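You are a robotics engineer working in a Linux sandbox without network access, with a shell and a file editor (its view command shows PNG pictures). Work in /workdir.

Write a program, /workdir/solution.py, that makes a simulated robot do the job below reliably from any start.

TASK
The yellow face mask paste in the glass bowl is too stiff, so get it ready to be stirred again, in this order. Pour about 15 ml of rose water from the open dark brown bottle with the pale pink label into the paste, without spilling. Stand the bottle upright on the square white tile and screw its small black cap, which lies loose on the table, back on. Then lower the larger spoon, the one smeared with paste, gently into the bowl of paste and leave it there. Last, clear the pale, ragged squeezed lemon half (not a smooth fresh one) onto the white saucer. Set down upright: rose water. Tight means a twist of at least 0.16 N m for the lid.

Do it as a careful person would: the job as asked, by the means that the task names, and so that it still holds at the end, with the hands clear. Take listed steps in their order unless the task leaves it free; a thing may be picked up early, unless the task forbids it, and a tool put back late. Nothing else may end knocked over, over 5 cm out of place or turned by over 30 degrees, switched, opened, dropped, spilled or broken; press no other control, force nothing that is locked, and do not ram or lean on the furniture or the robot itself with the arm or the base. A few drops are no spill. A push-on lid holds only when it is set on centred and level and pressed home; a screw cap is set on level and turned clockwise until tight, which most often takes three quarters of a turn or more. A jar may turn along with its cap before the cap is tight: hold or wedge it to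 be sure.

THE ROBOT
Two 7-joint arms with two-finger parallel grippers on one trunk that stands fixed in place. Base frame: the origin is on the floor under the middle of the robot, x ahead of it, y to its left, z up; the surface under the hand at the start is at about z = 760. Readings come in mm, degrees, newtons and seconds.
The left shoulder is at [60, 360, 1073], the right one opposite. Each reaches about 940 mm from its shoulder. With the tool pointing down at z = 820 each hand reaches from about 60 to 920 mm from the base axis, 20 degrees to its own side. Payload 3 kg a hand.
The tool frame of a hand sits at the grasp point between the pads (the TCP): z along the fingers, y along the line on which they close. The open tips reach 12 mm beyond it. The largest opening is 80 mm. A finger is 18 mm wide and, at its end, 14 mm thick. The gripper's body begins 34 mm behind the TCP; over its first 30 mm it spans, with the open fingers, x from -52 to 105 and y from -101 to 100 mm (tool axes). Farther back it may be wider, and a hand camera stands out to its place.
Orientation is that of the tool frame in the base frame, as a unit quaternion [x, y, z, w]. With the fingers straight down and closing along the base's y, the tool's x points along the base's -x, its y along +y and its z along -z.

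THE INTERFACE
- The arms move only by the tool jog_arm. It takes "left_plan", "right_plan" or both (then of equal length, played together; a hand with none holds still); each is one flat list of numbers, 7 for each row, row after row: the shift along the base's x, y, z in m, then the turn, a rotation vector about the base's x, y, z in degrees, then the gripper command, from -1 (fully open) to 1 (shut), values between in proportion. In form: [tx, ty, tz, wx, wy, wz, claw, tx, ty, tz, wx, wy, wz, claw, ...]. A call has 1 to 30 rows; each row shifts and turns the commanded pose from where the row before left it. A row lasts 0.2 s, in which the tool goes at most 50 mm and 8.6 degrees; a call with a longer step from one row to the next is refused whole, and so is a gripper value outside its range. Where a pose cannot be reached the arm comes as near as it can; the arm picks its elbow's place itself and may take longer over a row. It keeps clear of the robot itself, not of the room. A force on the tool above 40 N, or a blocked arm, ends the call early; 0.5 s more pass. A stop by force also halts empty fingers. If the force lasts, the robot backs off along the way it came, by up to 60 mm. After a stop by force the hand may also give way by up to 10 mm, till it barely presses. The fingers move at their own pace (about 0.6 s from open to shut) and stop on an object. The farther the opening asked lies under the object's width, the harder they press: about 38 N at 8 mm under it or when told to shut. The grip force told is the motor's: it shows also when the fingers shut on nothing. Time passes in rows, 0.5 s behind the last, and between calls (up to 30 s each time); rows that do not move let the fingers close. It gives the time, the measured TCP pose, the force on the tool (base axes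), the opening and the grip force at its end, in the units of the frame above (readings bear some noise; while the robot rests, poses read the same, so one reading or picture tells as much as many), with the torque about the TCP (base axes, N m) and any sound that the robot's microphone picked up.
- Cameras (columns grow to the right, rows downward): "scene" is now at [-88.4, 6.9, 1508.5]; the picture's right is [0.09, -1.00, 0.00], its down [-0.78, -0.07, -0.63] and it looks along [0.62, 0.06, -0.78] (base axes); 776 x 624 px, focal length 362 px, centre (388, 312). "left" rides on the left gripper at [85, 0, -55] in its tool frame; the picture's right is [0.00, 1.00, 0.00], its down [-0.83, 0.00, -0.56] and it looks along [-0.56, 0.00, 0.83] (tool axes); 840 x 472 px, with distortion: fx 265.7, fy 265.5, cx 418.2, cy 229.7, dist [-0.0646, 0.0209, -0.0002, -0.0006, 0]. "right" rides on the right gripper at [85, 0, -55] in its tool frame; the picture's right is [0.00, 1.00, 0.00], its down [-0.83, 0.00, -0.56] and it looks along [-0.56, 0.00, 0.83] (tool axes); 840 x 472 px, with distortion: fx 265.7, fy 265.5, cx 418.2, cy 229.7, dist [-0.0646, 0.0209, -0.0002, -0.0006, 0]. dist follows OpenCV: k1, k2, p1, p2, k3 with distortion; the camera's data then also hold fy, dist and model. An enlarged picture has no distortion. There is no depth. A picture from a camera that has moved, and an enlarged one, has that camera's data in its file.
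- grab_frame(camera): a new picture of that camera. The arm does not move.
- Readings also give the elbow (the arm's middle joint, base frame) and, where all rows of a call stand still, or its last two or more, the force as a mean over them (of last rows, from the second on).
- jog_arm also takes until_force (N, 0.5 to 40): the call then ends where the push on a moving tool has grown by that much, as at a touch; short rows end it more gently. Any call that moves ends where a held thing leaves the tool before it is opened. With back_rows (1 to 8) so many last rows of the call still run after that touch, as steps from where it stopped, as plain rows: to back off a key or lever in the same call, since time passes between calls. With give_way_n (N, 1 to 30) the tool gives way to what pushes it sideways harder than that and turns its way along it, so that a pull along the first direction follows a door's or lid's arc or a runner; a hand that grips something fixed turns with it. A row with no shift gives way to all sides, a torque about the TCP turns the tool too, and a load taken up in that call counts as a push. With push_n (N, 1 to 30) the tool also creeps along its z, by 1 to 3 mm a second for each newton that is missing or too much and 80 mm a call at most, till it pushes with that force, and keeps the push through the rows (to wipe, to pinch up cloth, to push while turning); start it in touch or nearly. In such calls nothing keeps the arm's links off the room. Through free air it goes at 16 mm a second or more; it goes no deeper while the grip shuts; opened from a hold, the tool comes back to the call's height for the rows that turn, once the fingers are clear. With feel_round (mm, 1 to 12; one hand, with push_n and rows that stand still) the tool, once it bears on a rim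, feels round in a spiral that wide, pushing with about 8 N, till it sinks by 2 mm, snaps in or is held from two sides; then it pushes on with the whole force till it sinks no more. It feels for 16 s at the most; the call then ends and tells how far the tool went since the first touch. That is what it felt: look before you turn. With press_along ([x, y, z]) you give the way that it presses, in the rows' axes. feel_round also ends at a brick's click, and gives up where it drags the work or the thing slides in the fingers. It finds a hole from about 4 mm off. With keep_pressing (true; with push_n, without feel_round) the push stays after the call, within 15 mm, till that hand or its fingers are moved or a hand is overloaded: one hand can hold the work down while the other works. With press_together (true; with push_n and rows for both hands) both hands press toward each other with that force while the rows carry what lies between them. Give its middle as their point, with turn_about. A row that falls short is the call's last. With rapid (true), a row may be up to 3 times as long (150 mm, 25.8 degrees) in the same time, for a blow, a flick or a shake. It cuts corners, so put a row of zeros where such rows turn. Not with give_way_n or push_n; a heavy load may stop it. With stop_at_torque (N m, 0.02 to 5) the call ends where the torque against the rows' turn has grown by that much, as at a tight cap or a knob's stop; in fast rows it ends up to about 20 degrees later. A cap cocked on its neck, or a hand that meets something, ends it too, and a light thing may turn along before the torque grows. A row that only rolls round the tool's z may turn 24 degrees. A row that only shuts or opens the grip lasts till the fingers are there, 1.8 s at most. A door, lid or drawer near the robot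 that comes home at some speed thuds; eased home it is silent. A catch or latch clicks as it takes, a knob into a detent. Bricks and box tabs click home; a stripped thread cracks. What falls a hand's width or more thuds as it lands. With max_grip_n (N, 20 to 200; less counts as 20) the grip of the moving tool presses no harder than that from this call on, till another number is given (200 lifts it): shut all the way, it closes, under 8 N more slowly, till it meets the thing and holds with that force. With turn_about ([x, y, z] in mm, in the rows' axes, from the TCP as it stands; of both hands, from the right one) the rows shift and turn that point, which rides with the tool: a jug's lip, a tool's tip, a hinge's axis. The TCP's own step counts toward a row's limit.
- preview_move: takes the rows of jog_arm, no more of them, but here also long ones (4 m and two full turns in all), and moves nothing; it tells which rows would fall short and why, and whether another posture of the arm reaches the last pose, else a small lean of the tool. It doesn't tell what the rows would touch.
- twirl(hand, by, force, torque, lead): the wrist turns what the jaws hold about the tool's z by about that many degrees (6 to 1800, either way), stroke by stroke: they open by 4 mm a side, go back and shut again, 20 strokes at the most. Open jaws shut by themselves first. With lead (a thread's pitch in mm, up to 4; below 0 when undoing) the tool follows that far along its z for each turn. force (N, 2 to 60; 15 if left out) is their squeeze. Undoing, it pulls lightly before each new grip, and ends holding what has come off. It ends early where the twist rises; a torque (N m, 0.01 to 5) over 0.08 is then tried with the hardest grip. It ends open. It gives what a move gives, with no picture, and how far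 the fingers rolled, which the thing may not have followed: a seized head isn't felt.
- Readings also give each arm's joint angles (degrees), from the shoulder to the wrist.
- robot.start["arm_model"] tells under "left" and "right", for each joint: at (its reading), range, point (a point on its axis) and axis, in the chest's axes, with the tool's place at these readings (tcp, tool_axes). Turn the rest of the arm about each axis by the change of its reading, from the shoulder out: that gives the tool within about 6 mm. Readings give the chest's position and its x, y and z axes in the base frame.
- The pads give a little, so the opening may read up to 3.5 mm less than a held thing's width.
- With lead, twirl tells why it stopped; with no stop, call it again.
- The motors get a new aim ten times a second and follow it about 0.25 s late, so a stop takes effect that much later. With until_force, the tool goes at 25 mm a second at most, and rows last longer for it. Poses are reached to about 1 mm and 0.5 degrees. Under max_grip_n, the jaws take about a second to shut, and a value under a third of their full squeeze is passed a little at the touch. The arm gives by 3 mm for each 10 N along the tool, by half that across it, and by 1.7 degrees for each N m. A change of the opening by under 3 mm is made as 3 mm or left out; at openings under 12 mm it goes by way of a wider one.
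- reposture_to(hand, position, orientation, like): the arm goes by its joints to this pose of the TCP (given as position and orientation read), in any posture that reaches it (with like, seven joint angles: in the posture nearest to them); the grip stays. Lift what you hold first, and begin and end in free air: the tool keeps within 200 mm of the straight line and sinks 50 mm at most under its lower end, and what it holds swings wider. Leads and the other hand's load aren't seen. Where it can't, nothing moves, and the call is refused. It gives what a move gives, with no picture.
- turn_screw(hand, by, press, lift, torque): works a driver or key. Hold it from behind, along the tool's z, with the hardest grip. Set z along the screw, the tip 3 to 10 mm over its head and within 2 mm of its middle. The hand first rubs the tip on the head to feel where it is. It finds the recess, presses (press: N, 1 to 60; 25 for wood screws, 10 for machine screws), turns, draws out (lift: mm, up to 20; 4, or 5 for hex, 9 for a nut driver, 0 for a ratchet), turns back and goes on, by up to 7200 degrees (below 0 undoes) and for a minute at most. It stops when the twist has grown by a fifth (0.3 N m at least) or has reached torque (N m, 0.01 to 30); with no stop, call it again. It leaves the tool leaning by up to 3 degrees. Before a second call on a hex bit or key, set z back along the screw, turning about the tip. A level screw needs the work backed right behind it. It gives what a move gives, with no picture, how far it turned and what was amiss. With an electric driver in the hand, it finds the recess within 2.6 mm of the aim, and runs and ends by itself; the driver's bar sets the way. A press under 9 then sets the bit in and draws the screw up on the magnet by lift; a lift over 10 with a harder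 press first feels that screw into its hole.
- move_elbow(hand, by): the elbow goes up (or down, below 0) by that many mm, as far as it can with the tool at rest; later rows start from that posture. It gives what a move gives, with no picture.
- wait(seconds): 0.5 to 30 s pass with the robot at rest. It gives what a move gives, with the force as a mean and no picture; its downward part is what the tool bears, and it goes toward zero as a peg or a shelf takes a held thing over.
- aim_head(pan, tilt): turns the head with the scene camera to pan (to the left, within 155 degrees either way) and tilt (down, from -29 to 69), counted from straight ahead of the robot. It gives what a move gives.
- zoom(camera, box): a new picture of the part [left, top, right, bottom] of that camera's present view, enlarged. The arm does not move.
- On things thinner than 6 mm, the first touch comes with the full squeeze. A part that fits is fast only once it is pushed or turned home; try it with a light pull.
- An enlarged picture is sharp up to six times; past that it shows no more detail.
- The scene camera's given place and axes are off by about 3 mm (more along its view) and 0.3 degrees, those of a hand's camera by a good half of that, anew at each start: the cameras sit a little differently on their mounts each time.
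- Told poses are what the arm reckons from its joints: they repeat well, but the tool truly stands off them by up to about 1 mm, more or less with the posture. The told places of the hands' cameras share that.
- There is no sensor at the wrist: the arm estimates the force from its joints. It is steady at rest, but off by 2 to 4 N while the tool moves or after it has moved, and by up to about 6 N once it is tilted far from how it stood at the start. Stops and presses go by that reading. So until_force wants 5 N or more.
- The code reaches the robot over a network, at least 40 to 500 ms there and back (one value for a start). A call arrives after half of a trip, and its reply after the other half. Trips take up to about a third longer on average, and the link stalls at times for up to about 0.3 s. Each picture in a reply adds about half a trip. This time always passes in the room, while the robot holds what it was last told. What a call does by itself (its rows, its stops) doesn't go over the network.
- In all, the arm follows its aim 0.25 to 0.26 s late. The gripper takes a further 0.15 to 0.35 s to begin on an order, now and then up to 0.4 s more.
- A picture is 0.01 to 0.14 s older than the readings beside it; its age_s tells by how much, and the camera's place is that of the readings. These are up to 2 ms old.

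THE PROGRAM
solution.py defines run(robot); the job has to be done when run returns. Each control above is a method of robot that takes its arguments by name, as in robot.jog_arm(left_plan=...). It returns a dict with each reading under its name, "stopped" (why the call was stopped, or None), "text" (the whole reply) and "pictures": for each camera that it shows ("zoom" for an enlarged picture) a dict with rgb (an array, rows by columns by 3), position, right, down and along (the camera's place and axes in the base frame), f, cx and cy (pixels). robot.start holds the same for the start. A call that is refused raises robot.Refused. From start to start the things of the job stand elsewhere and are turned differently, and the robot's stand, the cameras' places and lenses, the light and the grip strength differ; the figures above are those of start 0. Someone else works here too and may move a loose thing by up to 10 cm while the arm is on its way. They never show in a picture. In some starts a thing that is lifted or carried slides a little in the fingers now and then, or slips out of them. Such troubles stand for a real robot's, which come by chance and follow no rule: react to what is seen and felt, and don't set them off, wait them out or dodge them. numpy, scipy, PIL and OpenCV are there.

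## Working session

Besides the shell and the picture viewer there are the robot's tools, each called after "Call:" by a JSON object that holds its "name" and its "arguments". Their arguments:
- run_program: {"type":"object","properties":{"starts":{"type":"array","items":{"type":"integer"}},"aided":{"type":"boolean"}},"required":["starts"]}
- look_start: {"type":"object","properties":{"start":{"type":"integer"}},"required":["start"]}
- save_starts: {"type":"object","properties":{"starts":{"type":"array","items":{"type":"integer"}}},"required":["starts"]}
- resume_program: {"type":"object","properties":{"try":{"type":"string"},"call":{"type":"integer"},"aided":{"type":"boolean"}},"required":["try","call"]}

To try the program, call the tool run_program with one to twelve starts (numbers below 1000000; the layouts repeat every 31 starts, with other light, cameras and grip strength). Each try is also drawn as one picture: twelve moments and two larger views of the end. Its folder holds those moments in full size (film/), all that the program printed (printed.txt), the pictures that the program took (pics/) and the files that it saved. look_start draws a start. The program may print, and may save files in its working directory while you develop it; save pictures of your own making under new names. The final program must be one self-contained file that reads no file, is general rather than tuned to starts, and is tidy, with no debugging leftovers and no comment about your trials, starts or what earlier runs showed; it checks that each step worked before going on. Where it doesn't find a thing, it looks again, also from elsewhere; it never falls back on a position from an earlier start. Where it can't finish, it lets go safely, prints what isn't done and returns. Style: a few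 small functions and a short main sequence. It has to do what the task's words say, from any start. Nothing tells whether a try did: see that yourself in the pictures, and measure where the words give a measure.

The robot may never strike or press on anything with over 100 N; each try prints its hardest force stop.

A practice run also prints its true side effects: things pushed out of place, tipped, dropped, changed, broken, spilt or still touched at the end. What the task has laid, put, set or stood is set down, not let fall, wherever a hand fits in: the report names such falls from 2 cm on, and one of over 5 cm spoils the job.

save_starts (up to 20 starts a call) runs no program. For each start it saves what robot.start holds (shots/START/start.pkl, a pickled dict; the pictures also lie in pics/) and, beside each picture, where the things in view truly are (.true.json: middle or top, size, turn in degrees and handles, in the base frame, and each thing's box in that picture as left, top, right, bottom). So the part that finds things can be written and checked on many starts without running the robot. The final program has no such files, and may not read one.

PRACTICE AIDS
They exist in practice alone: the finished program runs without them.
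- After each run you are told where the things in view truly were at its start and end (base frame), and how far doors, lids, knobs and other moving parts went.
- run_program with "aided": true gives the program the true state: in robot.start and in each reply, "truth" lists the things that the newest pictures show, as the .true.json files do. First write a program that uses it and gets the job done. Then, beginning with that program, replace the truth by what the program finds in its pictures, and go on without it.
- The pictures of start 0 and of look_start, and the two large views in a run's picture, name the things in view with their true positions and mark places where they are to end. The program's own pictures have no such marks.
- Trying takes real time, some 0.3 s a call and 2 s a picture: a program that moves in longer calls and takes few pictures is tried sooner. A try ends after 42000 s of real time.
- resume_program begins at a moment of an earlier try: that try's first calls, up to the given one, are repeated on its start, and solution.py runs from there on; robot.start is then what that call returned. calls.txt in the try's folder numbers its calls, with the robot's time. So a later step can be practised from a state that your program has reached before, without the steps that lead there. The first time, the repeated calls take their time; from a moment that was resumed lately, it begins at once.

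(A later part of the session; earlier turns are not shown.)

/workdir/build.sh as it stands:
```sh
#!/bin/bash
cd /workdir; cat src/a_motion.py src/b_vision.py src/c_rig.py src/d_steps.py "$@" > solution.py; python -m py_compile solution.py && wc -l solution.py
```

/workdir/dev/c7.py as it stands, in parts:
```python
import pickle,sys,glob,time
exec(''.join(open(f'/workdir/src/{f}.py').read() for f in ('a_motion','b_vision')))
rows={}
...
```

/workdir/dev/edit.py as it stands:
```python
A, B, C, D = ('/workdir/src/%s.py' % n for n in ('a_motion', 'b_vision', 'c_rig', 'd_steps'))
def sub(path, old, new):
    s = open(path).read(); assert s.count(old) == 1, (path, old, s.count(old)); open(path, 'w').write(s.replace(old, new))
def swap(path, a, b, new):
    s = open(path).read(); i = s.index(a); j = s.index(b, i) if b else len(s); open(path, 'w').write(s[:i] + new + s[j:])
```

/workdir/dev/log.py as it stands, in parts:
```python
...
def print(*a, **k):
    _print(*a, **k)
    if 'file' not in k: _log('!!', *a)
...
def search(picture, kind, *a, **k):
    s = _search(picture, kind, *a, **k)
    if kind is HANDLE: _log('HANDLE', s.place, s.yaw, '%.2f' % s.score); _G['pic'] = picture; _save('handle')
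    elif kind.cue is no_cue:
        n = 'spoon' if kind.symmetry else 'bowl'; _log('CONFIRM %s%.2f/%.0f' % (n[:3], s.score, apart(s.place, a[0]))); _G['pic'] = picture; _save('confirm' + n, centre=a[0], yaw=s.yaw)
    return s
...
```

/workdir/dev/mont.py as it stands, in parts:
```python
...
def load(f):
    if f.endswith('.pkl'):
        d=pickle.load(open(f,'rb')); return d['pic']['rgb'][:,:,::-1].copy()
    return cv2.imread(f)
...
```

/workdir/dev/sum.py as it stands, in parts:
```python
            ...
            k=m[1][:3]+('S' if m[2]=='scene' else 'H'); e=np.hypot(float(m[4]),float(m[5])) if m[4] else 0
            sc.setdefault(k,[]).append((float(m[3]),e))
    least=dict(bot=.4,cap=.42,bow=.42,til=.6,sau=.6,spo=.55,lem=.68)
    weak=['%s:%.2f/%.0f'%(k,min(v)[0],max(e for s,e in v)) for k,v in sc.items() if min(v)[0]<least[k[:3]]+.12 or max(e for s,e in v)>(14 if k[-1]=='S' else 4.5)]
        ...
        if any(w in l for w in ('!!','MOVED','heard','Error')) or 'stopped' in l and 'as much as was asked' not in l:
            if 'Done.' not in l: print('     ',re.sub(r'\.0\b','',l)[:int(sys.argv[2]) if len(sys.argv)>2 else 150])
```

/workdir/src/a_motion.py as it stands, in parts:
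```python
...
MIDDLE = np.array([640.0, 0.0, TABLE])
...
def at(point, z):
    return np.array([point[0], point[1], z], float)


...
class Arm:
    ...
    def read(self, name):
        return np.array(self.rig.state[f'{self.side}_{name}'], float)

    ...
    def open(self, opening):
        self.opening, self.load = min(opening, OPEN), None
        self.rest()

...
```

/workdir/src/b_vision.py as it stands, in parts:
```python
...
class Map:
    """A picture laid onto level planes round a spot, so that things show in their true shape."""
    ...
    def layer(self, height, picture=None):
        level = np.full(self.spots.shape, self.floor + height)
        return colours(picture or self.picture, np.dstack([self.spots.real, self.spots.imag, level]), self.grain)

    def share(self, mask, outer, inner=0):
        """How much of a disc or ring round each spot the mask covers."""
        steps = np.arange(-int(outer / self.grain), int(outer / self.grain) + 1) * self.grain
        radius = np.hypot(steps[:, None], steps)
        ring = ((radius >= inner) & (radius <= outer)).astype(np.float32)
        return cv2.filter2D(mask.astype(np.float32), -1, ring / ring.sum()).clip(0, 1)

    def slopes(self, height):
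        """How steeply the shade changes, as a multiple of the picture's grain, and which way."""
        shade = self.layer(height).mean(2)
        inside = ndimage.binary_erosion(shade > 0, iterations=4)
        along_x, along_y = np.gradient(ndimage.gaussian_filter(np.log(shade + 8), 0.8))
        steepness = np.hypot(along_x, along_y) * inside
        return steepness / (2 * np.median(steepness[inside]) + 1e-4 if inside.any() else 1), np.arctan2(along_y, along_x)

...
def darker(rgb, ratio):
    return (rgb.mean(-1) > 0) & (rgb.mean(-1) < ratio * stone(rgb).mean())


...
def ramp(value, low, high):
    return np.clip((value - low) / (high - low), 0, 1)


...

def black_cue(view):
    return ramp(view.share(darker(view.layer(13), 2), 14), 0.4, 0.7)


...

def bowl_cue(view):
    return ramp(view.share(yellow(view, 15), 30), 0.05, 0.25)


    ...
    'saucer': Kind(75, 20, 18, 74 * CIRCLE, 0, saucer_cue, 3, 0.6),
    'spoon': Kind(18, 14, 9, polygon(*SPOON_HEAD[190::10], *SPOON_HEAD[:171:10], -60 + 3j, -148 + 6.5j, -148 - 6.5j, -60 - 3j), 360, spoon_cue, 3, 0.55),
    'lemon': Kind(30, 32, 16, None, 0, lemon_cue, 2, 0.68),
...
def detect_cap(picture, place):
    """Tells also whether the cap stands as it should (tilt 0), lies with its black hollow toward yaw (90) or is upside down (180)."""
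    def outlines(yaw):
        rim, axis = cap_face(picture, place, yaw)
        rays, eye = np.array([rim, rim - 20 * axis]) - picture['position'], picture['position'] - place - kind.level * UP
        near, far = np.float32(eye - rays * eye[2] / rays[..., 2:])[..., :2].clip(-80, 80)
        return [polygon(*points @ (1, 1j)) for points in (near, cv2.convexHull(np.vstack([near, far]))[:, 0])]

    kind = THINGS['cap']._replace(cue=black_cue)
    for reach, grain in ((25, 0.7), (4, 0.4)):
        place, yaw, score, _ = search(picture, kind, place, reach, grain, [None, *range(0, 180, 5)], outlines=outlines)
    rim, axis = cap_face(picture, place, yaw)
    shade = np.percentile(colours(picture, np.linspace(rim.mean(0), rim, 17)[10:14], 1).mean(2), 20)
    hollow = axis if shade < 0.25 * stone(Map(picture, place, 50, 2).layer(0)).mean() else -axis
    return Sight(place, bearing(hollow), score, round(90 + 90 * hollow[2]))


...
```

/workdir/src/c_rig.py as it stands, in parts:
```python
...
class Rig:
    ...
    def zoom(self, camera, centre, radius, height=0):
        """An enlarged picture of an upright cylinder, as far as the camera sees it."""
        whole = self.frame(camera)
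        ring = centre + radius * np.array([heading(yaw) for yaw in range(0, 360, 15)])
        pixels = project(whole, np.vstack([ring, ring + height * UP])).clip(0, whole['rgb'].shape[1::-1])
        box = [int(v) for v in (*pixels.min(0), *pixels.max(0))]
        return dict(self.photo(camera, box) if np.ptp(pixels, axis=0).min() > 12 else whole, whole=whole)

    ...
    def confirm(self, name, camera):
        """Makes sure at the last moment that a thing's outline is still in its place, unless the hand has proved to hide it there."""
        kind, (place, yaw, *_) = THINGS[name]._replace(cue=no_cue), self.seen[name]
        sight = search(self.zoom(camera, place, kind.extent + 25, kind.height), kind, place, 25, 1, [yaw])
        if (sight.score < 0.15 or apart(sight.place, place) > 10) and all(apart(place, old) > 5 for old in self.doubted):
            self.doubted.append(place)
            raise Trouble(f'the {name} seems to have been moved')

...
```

```bash
cd /workdir && sed -i 's/sight.score < 0.15 or apart/sight.score < 0.33 or apart/' src/c_rig.py && grep -n "\.turned\|outline=" src/*.py; ./build.sh dev/log.py
```

```text
1383 solution.py
```

Call:
{"name": "run_program", "arguments": {"starts": [127], "aided": true}}

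```text
start 127: the program ran to its end; ended at 486 s after 329 calls; force stops 0; side effects: none; picture: runs/033_start127/film.png
truly, at the start (base frame, mm): rose water bottle middle [373.0, -97.0, 811.0], turned -30.0 degrees; glass mixing bowl middle [771.0, -71.0, 784.0], turned -132.0 degrees; white test tile middle [519.0, -190.0, 763.0], turned 81.0 degrees; dessert spoon middle [396.0, 273.0, 767.0], turned -35.0 degrees; squeezed lemon half middle [568.0, 125.0, 775.0]; saucer middle [765.0, 193.0, 770.0], turned -170.0 degrees; fresh lemon half middle [735.0, -355.0, 774.0]; fresh lemon half middle [756.0, -445.0, 773.0]; empty glass bowl middle [575.0, 475.0, 784.0], turned 90.0 degrees; teaspoon middle [435.0, -435.0, 767.0], turned 98.0 degrees
truly, at the end (base frame, mm): rose water bottle middle [519.0, -191.0, 818.0], turned -31.0 degrees; glass mixing bowl middle [771.0, -71.0, 784.0], turned -132.0 degrees; white test tile middle [519.0, -190.0, 763.0], turned 81.0 degrees; dessert spoon middle [801.0, -109.0, 803.0], turned 129.0 degrees; squeezed lemon half middle [767.0, 194.0, 779.0]; saucer middle [765.0, 193.0, 770.0], turned -170.0 degrees; lid middle [305.0, -455.0, 841.0], turned 110.0 degrees; lid middle [310.0, -575.0, 852.0], turned 125.0 degrees; dial middle [415.0, 485.0, 808.0], turned to 0.0 degrees (shut 0.0, open 355.0); lid middle [425.0, -585.0, 829.0], turned 130.0 degrees; cornflour tub middle [305.0, -455.0, 801.0], turned 110.0 degrees; kitchen timer middle [415.0, 485.0, 777.0], turned 70.0 degrees; teaspoon middle [435.0, -435.0, 767.0], turned 98.0 degrees; lid middle [565.0, 600.0, 842.0], turned 90.0 degrees; honey jar middle [310.0, -575.0, 808.0], turned 125.0 degrees; turmeric jar middle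 [425.0, -585.0, 796.0], turned 130.0 degrees
truly, parts that move: dial turns from 0 (shut) to 355 (open) degrees: 0 at the start, 0 to 0 on the way, 0 at the end; kitchen scale tare button slides from 0 (shut) to 2 (open) mm: -0 at the start, -0 to -0 on the way, -0 at the end
Done.
```

```bash
cd /workdir; python dev/sum.py 033; ls runs/033_start127 | grep -v pkl; grep "see cap\|END" runs/033*/log.txt | cut -c1-420
```

```text
== 127 (L3) ml 16.3 [60.2, 71.0, 74.2] 83.6 84.6 | strokes 9 [0.2, 0.43, 0.64] free<=0.20 874.0 |  [22.3  0.3  0. ] -4 0.78 | botS:0.61/20 capS:0.12/389 spoS:0.23/762 | conf bow0.43/3 bow0.40/1 spo0.68/1
       416.7 #272    MOVED dessert spoon [806, -113, 806] -> [801, -109, 803] yaw 129 tilt 26 z [757, 848]
calls.txt
film
film.png
log.txt
pics
printed.txt
solution.py
  10.9 #8 see cap scene reach 560 [546.2 134.8] 0.33  LOW
  10.9 #9 see cap scene reach 25 [546.2 127.2] 0.12 None tilt 90 true None yaw -35
  10.9 #9 see cap scene reach 560 [ 419.8 -382.4] 0.42  
  10.9 #10 see cap scene reach 25 [ 415.5 -378.1] 0.21 None tilt 90 true None yaw 45
  10.9 #10 see cap scene reach 560 [380.  14.] 0.49  
  10.9 #11 see cap scene reach 25 [391.2  14.4] 0.72 None tilt 0 true None yaw -180
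 189.0 #138 see cap scene reach 560 [ 419.8 -380.2] 0.46 err [  29.8 -390.2] 
 189.0 #139 see cap scene reach 25 [ 415.2 -377.9] 0.20 err [  25.2 -387.9] tilt 90 true 0 yaw 45
 189.0 #139 see cap scene reach 560 [546.3 134.8] 0.35 err [156.3 124.8] LOW
 189.0 #140 see cap scene reach 25 [547.6 127.8] 0.14 err [157.6 117.8] tilt 90 true 0 yaw -25
 189.0 #140 see cap scene reach 560 [ 341.4 -365.7] 0.56 err [ -48.6 -375.7] 
 189.0 #141 see cap scene reach 25 [ 329. -370.] 0.12 err [ -61. -380.] tilt 90 true 0 yaw 0
 189.0 #141 see cap scene reach 560 [380.5  14. ] 0.47 err [-9.5  4. ] 
 189.0 #142 see cap scene reach 25 [391.2  14.5] 0.73 err [1.2 4.5] tilt 0 true 0 yaw -180
 242.3 #172 see cap left reach 25 [392.5  10. ] 0.58 err [ 2.5 -0. ] tilt 0 true 0 yaw -180
 245.3 #175 see cap left reach 25 [392.    9.5] 0.61 err [ 2.  -0.5] tilt 0 true 0 yaw -180
 485.6 #329 END {'bottle': '[519.0, -191.0, 818.0] yaw -31.0 tilt 0 z [767.0, 870.0]', 'cap': '[519.0, -191.0, 863.0] yaw 140.0 tilt 0 z [853.0, 873.0]', 'tile': '[519.0, -190.0, 763.0] yaw 81.0 tilt 0 z [760.0, 767.0]', 'spoon': '[801.0, -109.0, 803.0] yaw 129.0 tilt 26 z [757.0, 848.0]', 'bowl': '[771.0, -71.0, 784.0] yaw -132.0 tilt 0 z [760.0, 808.0]', 'lemon': '[767.0, 194.0, 779.0] yaw None tilt None z None', '
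```

View /workdir/runs/033_start127/film.png

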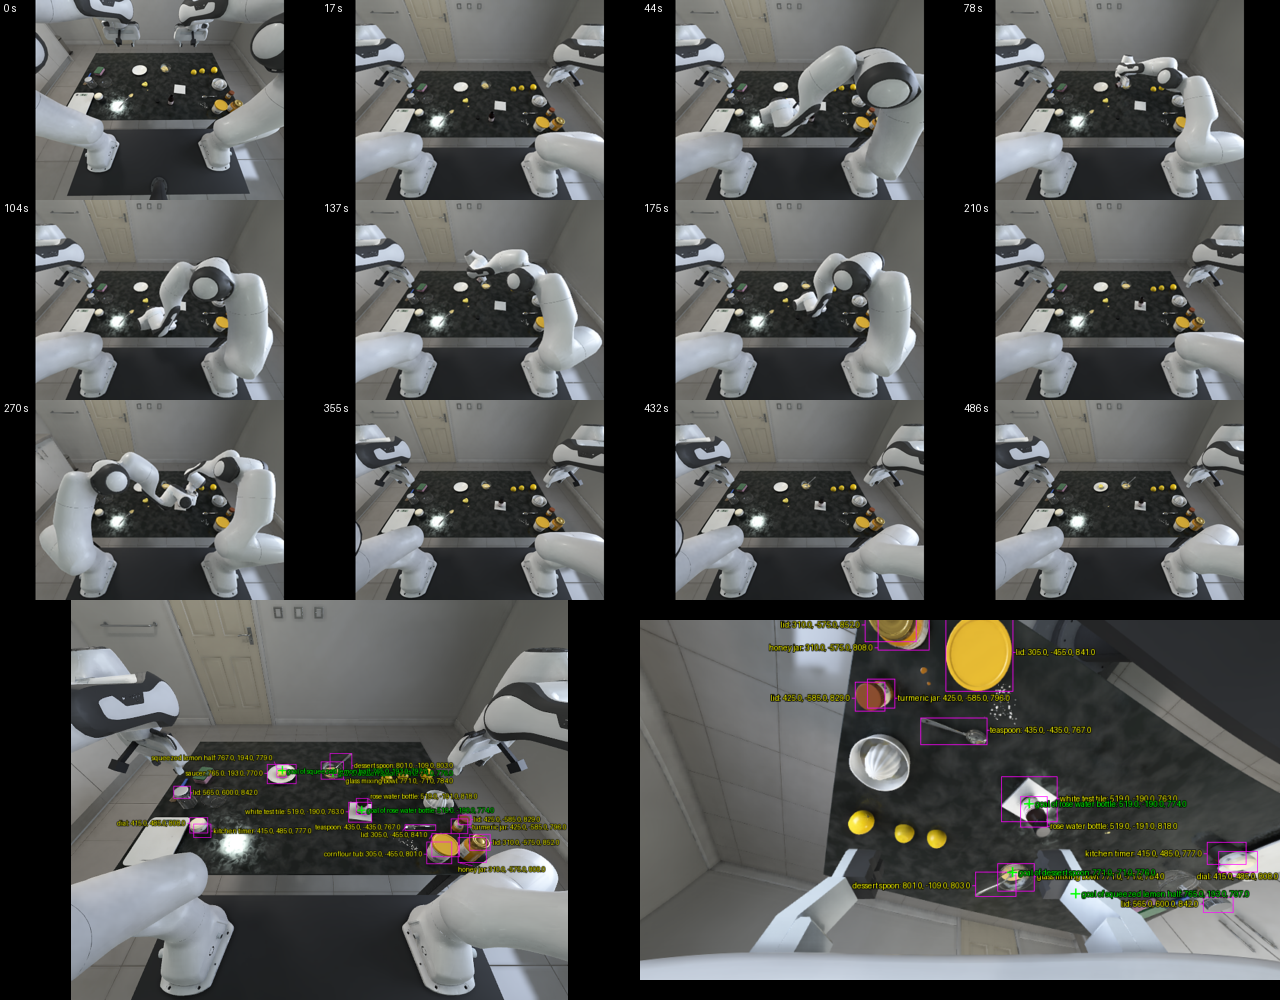

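```bash
cd /workdir && grep "see spoon\|see bottle" runs/033*/log.txt | cut -c1-110; ls runs/*/*cap_scenebig.pkl | wc -l; ls shots | head -3; ls shots/0 shots/0/pics; ls dev; ls runs/*/*cap_scenebig.pkl | cut -d/ -f2 | uniq -c
```

```text
  10.9 #7 see bottle scene reach 560 [374.2 -93.8] 0.83 err [1.2 3.2] 
  10.9 #8 see bottle scene reach 25 [374.3 -93.8] 0.84 err [1.3 3.2] 
  10.9 #18 see spoon scene reach 560 [450.2 244.5] 0.60 err [4.2 6.5] dyaw 2 
  10.9 #19 see spoon scene reach 25 [450.3 243.9] 0.62 err [4.3 5.9] dyaw 2 
  10.9 #19 see spoon scene reach 560 [ 754.4 -358.9] 0.19 err [ 308.4 -596.9] dyaw 99 LOW
  10.9 #20 see spoon scene reach 25 [ 753.6 -357.5] 0.24 err [ 307.6 -595.5] dyaw 104 LOW
  10.9 #20 see spoon scene reach 560 [584.8 135.6] 0.22 err [ 138.9 -102.4] dyaw 160 LOW
  10.9 #21 see spoon scene reach 25 [584.3 135. ] 0.24 err [ 138.4 -103. ] dyaw 160 LOW
  10.9 #21 see spoon scene reach 560 [ 775.  -453.5] 0.21 err [ 329.1 -691.6] dyaw -124 LOW
  10.9 #22 see spoon scene reach 25 [ 777.2 -447.9] 0.23 err [ 331.3 -685.9] dyaw 140 LOW
  44.3 #29 see bottle right reach 25 [371.9 -96.4] 0.83 err [-1.1  0.6] 
  46.6 #32 see bottle right reach 25 [373.7 -98.1] 0.80 err [ 0.7 -1.1] 
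 189.0 #137 see bottle scene reach 560 [ 501.2 -181.3] 0.48 err [-17.8   8.7] 
 189.0 #138 see bottle scene reach 25 [ 501.5 -180.5] 0.61 err [-17.5   9.5] 
 189.0 #148 see spoon scene reach 560 [450.3 244.4] 0.59 err [4.4 6.4] dyaw 2 
 189.0 #149 see spoon scene reach 25 [450.3 243.9] 0.62 err [4.3 5.9] dyaw 2 
 189.0 #149 see spoon scene reach 560 [ 775.2 -453. ] 0.22 err [ 329.3 -691. ] dyaw -125 LOW
 189.0 #150 see spoon scene reach 25 [ 777.  -447.7] 0.24 err [ 331.  -685.7] dyaw 140 LOW
 189.0 #150 see spoon scene reach 560 [ 758.6 -353.8] 0.23 err [ 312.7 -591.9] dyaw 150 LOW
 189.0 #151 see spoon scene reach 25 [ 758.6 -360.1] 0.25 err [ 312.7 -598.1] dyaw 96 LOW
 189.0 #151 see spoon scene reach 560 [584.4 135.7] 0.22 err [ 138.4 -102.3] dyaw 160 LOW
 189.0 #152 see spoon scene reach 25 [584.3 135. ] 0.24 err [ 138.3 -103. ] dyaw 160 LOW
 221.0 #157 see bottle right reach 25 [ 519.7 -192. ] 0.57 err [ 0.7 -2. ] 
 223.3 #160 see bottle right reach 25 [ 518.8 -190.5] 0.72 err [-0.2 -0.5] 
 355.2 #247 see spoon scene reach 560 [450.3 244.5] 0.59 err [4.3 6.5] dyaw 2 
 355.2 #248 see spoon scene reach 25 [450.4 244.1] 0.63 err [4.4 6. ] dyaw 2 
 355.2 #248 see spoon scene reach 560 [ 759.4 -353.8] 0.23 err [ 313.4 -591.8] dyaw 149 LOW
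 355.2 #249 see spoon scene reach 25 [ 756.  -358.8] 0.25 err [ 310.  -596.8] dyaw 102 LOW
 355.2 #249 see spoon scene reach 560 [ 775.3 -453.2] 0.21 err [ 329.4 -691.2] dyaw -125 LOW
 355.2 #250 see spoon scene reach 25 [ 777.1 -447.8] 0.24 err [ 331.1 -685.8] dyaw 140 LOW
 355.2 #250 see spoon scene reach 560 [584.7 135.6] 0.21 err [ 138.7 -102.4] dyaw 160 LOW
 355.2 #251 see spoon scene reach 25 [584.1 135. ] 0.24 err [ 138.1 -103. ] dyaw 160 LOW
 390.3 #258 see spoon right reach 25 [446.2 237.6] 0.90 err [ 0.2 -0.4] dyaw 0 
0
0
1
10
shots/0:
pics
start.pkl

shots/0/pics:
000_left.json
000_left.png
000_left.true.json
000_right.json
000_right.png
000_right.true.json
000_scene.json
000_scene.png
000_scene.true.json
all.sh
base.py
c1.py
c2.py
c3.py
c4.py
c5.py
c6.py
c7.py
d1.py
d2.py
d3.py
d4.py
d5.py
d6.py
e1.py
e10.py
e2.py
e3.py
e4.py
e5.py
e6.py
e7.py
e8.py
e9.py
edit.py
g1.py
g2.py
k1.py
ladder.py
layouts.py
log.py
mont.py
off.py
p.sh
p1.py
p2.py
p3.py
s1.py
s10.py
s11.py
s12.py
s2.py
s3.py
s4.py
s5.py
s6.py
s7.py
s8.py
s9.py
sim.py
sum.py
topple.py
v1.py
v2.py
v3.py
v4.py
v5.py
v6.py
v7.py
v8.py
x1.py
x2.py
x3.py
x4.py
x5.py
xrig.pyls: cannot access 'runs/*/*cap_scenebig.pkl': No such file or directory
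ls: cannot access 'runs/*/*cap_scenebig.pkl': No such file or directory
```

```bash
cd /workdir && ls runs/033_start127/pics | head -12; cat runs/033_start127/pics/*zoom.json | head -c 700; echo; sed -n 1,10p runs/033_start127/calls.txt | cut -c1-150; du -sh runs; df -h . | tail -1; ls runs | sed 's/_.*//' | uniq -c | tr '\n' ' '
```

```text
000_left.json
000_left.png
000_right.json
000_right.png
000_scene.json
000_scene.png
008_scene.json
008_scene.png
009_zoom.json
009_zoom.png
010_zoom.json
010_zoom.png
{"position": [-85.1, -0.1, 1512.9], "right": [-0.001, -1.0, 0.0], "down": [-0.7425, 0.0007, -0.6698], "along": [0.6698, -0.0007, -0.7425], "f": 803.8, "cx": 390.4, "cy": 248.9, "age_s": 0.121}{"position": [-85.1, -0.1, 1512.9], "right": [-0.001, -1.0, 0.0], "down": [-0.7425, 0.0007, -0.6698], "along": [0.6698, -0.0007, -0.7425], "f": 3566.0, "cx": -15.4, "cy": -236.7, "age_s": 0.12}{"position": [-85.1, -0.1, 1512.9], "right": [-0.001, -1.0, 0.0], "down": [-0.7425, 0.0007, -0.6698], "along": [0.6698, -0.0007, -0.7425], "f": 5044.6, "cx": 1110.9, "cy": 182.6, "age_s": 0.124}{"position": [-85.1, -0.1, 1512.9], "right": [-0.001, -1.0, 0.0], "down": [-0.7425, 0.0007, -0.6698], "along": [0.6698, -
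1 2.7 s jog_arm
2 5.7 s jog_arm
3 6.5 s jog_arm
4 9.7 s jog_arm
5 10.9 s aim_head
6 11.0 s grab_frame
7 11.2 s zoom
8 13.5 s zoom
9 14.1 s zoom
10 15.5 s zoom
5.3G	runs
/dev/vda        252G  6.8G   75G   9% /
      1 003       1 004       1 005       1 006       1 007       1 008       1 009       1 010       1 011       1 012       1 013       1 014       1 015       1 016       1 017       1 018       1 019      12 020       2 021       4 022       3 023      10 024       1 025       8 026       1 027       1 028       1 029       1 030       1 031       3 032       1 033 
```

```bash
cd /workdir && cat > dev/c8.py <<'EOF'
import pickle,sys,glob,json,os,re
from PIL import Image
exec(''.join(open(f'/workdir/src/{f}.py').read() for f in ('a_motion','b_vision')))
if not os.path.exists('/tmp/big.pkl'):
    out=[]; seen=set()
    for d in sorted(glob.glob('runs/0[23]*')):
        n=int(d.split('start')[1]); T=json.load(open(f'shots/{n%31}/pics/000_scene.true.json'))
        T=T if isinstance(T,list) else [v for v in T.values() if isinstance(v,list)][0]
        pk=sorted(glob.glob(d+'/*_cap_scene.pkl'))
        for j in sorted(glob.glob(d+'/pics/*zoom.json')):
            p=json.load(open(j)); k=int(os.path.basename(j)[:3])
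            if p['position'][2]<1400 or not 600<p['f']<1100: continue
            near=[f for f in pk if 0<int(os.path.basename(f)[:3])-k+3<10]
            if not near: continue
            t=pickle.load(open(near[-1],'rb'))['truth']
            if 'cap' not in t:
                later=[f for f in pk if f>near[-1]]
                t2=[x for x in (pickle.load(open(f,'rb'))['truth'] for f in later[:3]) if 'cap' in x]
                if not t2: continue
                t['cap']=t2[0]['cap']
            key=(n,tuple(t['cap']['centre']),tuple(t.get('rose water bottle',{}).get('centre',())))
            if key in seen or t['cap']['centre'][2]>790: continue
            seen.add(key); p={a:np.array(b) if isinstance(b,list) else b for a,b in p.items()}; p['rgb']=np.array(Image.open(j[:-4]+'png').convert('RGB'))
            out.append((j[5:-10].replace('/pics',''),p,t))
    pickle.dump(out,open('/tmp/big.pkl','wb'))
exec(open(sys.argv[1]).read())
ranks=[]
for name,p,t in pickle.load(open('/tmp/big.pkl','rb')):
    foot=at(t['rose water bottle']['centre'],760); eye=p['position']
    taken=[(*(foot + (foot - eye) * z / max(eye[2] - foot[2] - z, 1))[:2], 26, 0) for z in range(0, 101, 10)]
    v=Map(p,MIDDLE,620,1.5); cue=cap_cue(v)*(np.abs(v.spots-640)<=560)
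    for x,y,r,_ in taken: cue*=np.abs(v.spots-complex(x,y))>r
    near=np.abs(v.spots-complex(*t['cap']['centre'][:2])); true=cue[near<25].max(); cue*=near>40; F=[]
    for i in range(4):
        s=v.spots.flat[cue.argmax()]; F.append((cue.max(),s)); cue*=np.abs(v.spots-s)>30
    rank=sum(f>true for f,_ in F); ranks.append((rank,true,true-F[0][0]))
    if rank: print(name,t['cap']['tilt'],'%.2f |'%true,*['%.2f@%d,%d'%(f,s.real,s.imag) for f,s in F])
r=np.array(ranks); print(np.bincount(r[:,0].astype(int)),np.percentile(r[:,1:],[10,50],axis=0).round(2).T)
EOF
cat > /tmp/v5.py <<'EOF'
def cap_cue(view):
    busy = view.slopes(13)[0] > 2
    return ramp(view.share(darker(view.layer(13), 1.5), 14), 0.6, 0.9) * ramp(view.share(busy, 22) - view.share(busy, 48, 34), 0, 0.8)
EOF
python dev/c8.py /tmp/v0.py; python dev/c8.py /tmp/v5.py
```

```text
025_start31/008 0 0.59 | 0.77@407,-399 0.72@595,84 0.68@470,-429 0.52@443,295
026_start66/009 0 0.71 | 0.88@571,-385 0.82@695,129 0.82@490,-369 0.74@704,-247
026_start66/186 90 0.73 | 0.89@571,-385 0.82@695,129 0.80@490,-369 0.68@872,-82
026_start70/009 0 0.70 | 0.89@428,-384 0.85@347,-366 0.77@553,130 0.63@292,354
026_start72/009 0 0.74 | 0.89@685,-22 0.55@763,454 0.54@557,382 0.54@373,339
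026_start75/009 0 0.64 | 0.77@487,-366 0.69@563,-382 0.69@626,-106 0.61@680,129
026_start85/009 0 0.72 | 0.92@571,-441 0.90@698,76 0.89@494,-417 0.83@755,-243
026_start86/009 0 0.66 | 0.69@592,31 0.53@329,229 0.48@512,-298 0.46@289,321
026_start88/009 0 0.72 | 0.83@650,126 0.81@526,-391 0.77@445,-375 0.62@611,-123
026_start90/008 0 0.75 | 0.85@647,-15 0.73@704,-121 0.61@724,462 0.61@335,333
030_start85/196 180 0.89 | 0.92@571,-442 0.88@493,-417 0.82@697,75 0.56@404,391
031_start98/008 0 0.69 | 0.87@419,-387 0.82@340,-366 0.76@542,129 0.71@625,-136
032_start100/009 0 0.70 | 0.88@575,-436 0.84@703,81 0.79@491,-417 0.60@631,-109
032_start102/009 0 0.67 | 0.77@407,-399 0.75@598,82 0.68@470,-427 0.65@886,-139
032_start102/065 90 0.43 | 0.78@407,-399 0.75@596,82 0.68@470,-427 0.64@886,-139
032_start99/008 89 0.01 | 0.71@538,34 0.66@371,-87 0.63@514,-168 0.58@691,178
033_start127/009 0 0.73 | 0.74@545,133 0.73@422,-379 0.73@344,-364 0.61@286,358
[1 4 1 7 5] [[ 0.54  0.7 ]
 [-0.25 -0.16]]
025_start31/008 0 0.59 | 0.62@589,91 0.50@419,-391 0.44@661,244 0.40@461,-426
026_start66/009 0 0.71 | 0.72@701,-246 0.68@686,132 0.55@496,-370 0.55@877,369
026_start72/009 0 0.74 | 0.86@682,-21 0.54@557,382 0.50@173,256 0.46@763,-265
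026_start85/009 0 0.72 | 0.81@754,-241 0.79@692,79 0.68@491,-412 0.49@560,-444
032_start100/009 0 0.70 | 0.76@697,82 0.63@497,-406 0.60@631,-109 0.59@812,274
032_start102/065 90 0.43 | 0.60@589,87 0.54@527,-28 0.53@412,-400 0.43@590,286
032_start99/008 89 0.01 | 0.66@371,-87 0.60@530,39 0.57@683,174 0.49@503,-169
[11  4  1  0  2] [[ 0.54  0.7 ]
 [-0.14  0.04]]
```

```bash
cd /workdir && for v in "1.5,20,0.5,1" "1.3,18,0.4,1" "1.2,16,0.2,1" "1.5,24,0.7,1"; do IFS=, read a b c d <<< "$v"; cat > /tmp/v6.py <<EOF
def cap_cue(view):
    busy = view.slopes(13)[0] > 2
    return ramp(view.share(darker(view.layer(13), $a), $b), $c, $d) * ramp(view.share(busy, 22) - view.share(busy, 48, 34), 0, 0.7)
EOF
echo == $v; python dev/c8.py /tmp/v6.py; done
```

```text
== 1.5,20,0.5,1
032_start102/065 90 0.49 | 0.51@407,-394 0.47@521,-30 0.45@587,87 0.37@586,288
032_start99/008 89 0.01 | 0.76@371,-87 0.52@679,174 0.46@685,103 0.46@529,40
[16  1  0  0  1] [[0.62 0.8 ]
 [0.06 0.24]]
== 1.3,18,0.4,1
032_start102/065 90 0.49 | 0.50@589,88 0.50@523,-31 0.47@412,-394 0.40@587,291
032_start99/008 89 0.01 | 0.76@371,-85 0.56@679,174 0.51@529,39 0.49@685,105
[16  0  1  0  1] [[0.62 0.8 ]
 [0.04 0.21]]
== 1.2,16,0.2,1
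032_start102/065 90 0.49 | 0.57@590,88 0.53@410,-397 0.53@524,-31 0.43@587,288
032_start99/008 89 0.01 | 0.76@371,-85 0.59@680,174 0.57@530,39 0.51@686,105
[16  0  0  1  1] [[ 0.62  0.8 ]
 [-0.01  0.16]]
== 1.5,24,0.7,1
032_start99/008 89 0.01 | 0.75@371,-87 0.40@676,174 0.36@682,103 0.31@524,40
[17  0  0  0  1] [[0.62 0.8 ]
 [0.17 0.34]]
```

```bash
cd /workdir && python - <<'EOF'
exec(open('dev/edit.py').read())
swap(B, "def black_cue", "def bowl_cue", '''def dim_cue(view):
    return ramp(view.share(darker(view.layer(13), 2), 14), 0.4, 0.7)


def cap_cue(view):
    """A small dark patch full of edges, in calm surroundings."""
    dark, busy = darker(view.layer(13), 1.5), view.slopes(13)[0] > 2
    return ramp(view.share(dark, 24), 0.68, 1) * ramp(view.share(busy, 22) - view.share(busy, 48, 34), 0, 0.7)


''')
sub(B, "cue=black_cue", "cue=dim_cue")
sub(B, "360, spoon_cue, 3, 0.55)", "360, spoon_cue, 3, 0.45)")
S='/workdir/dev/sum.py'
sub(S, "            sc.setdefault(k,[]).append((float(m[3]),e))", "            if e<30 and m[4]: sc.setdefault(k,[]).append((float(m[3]),e))")
sub(S, "cap=.42,bow=.42,til=.6,sau=.6,spo=.55", "cap=.4,bow=.42,til=.6,sau=.6,spo=.45")
sub(S, "            if 'Done.' not in l:", "            if 'Done.' not in l and not re.search(r'MOVED dessert spoon .*80\\d.0\\] -> .*80\\d.0\\] yaw \\S+ tilt 2[567]',l):")
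EOF
./build.sh dev/log.py
```

```text
1383 solution.py
```

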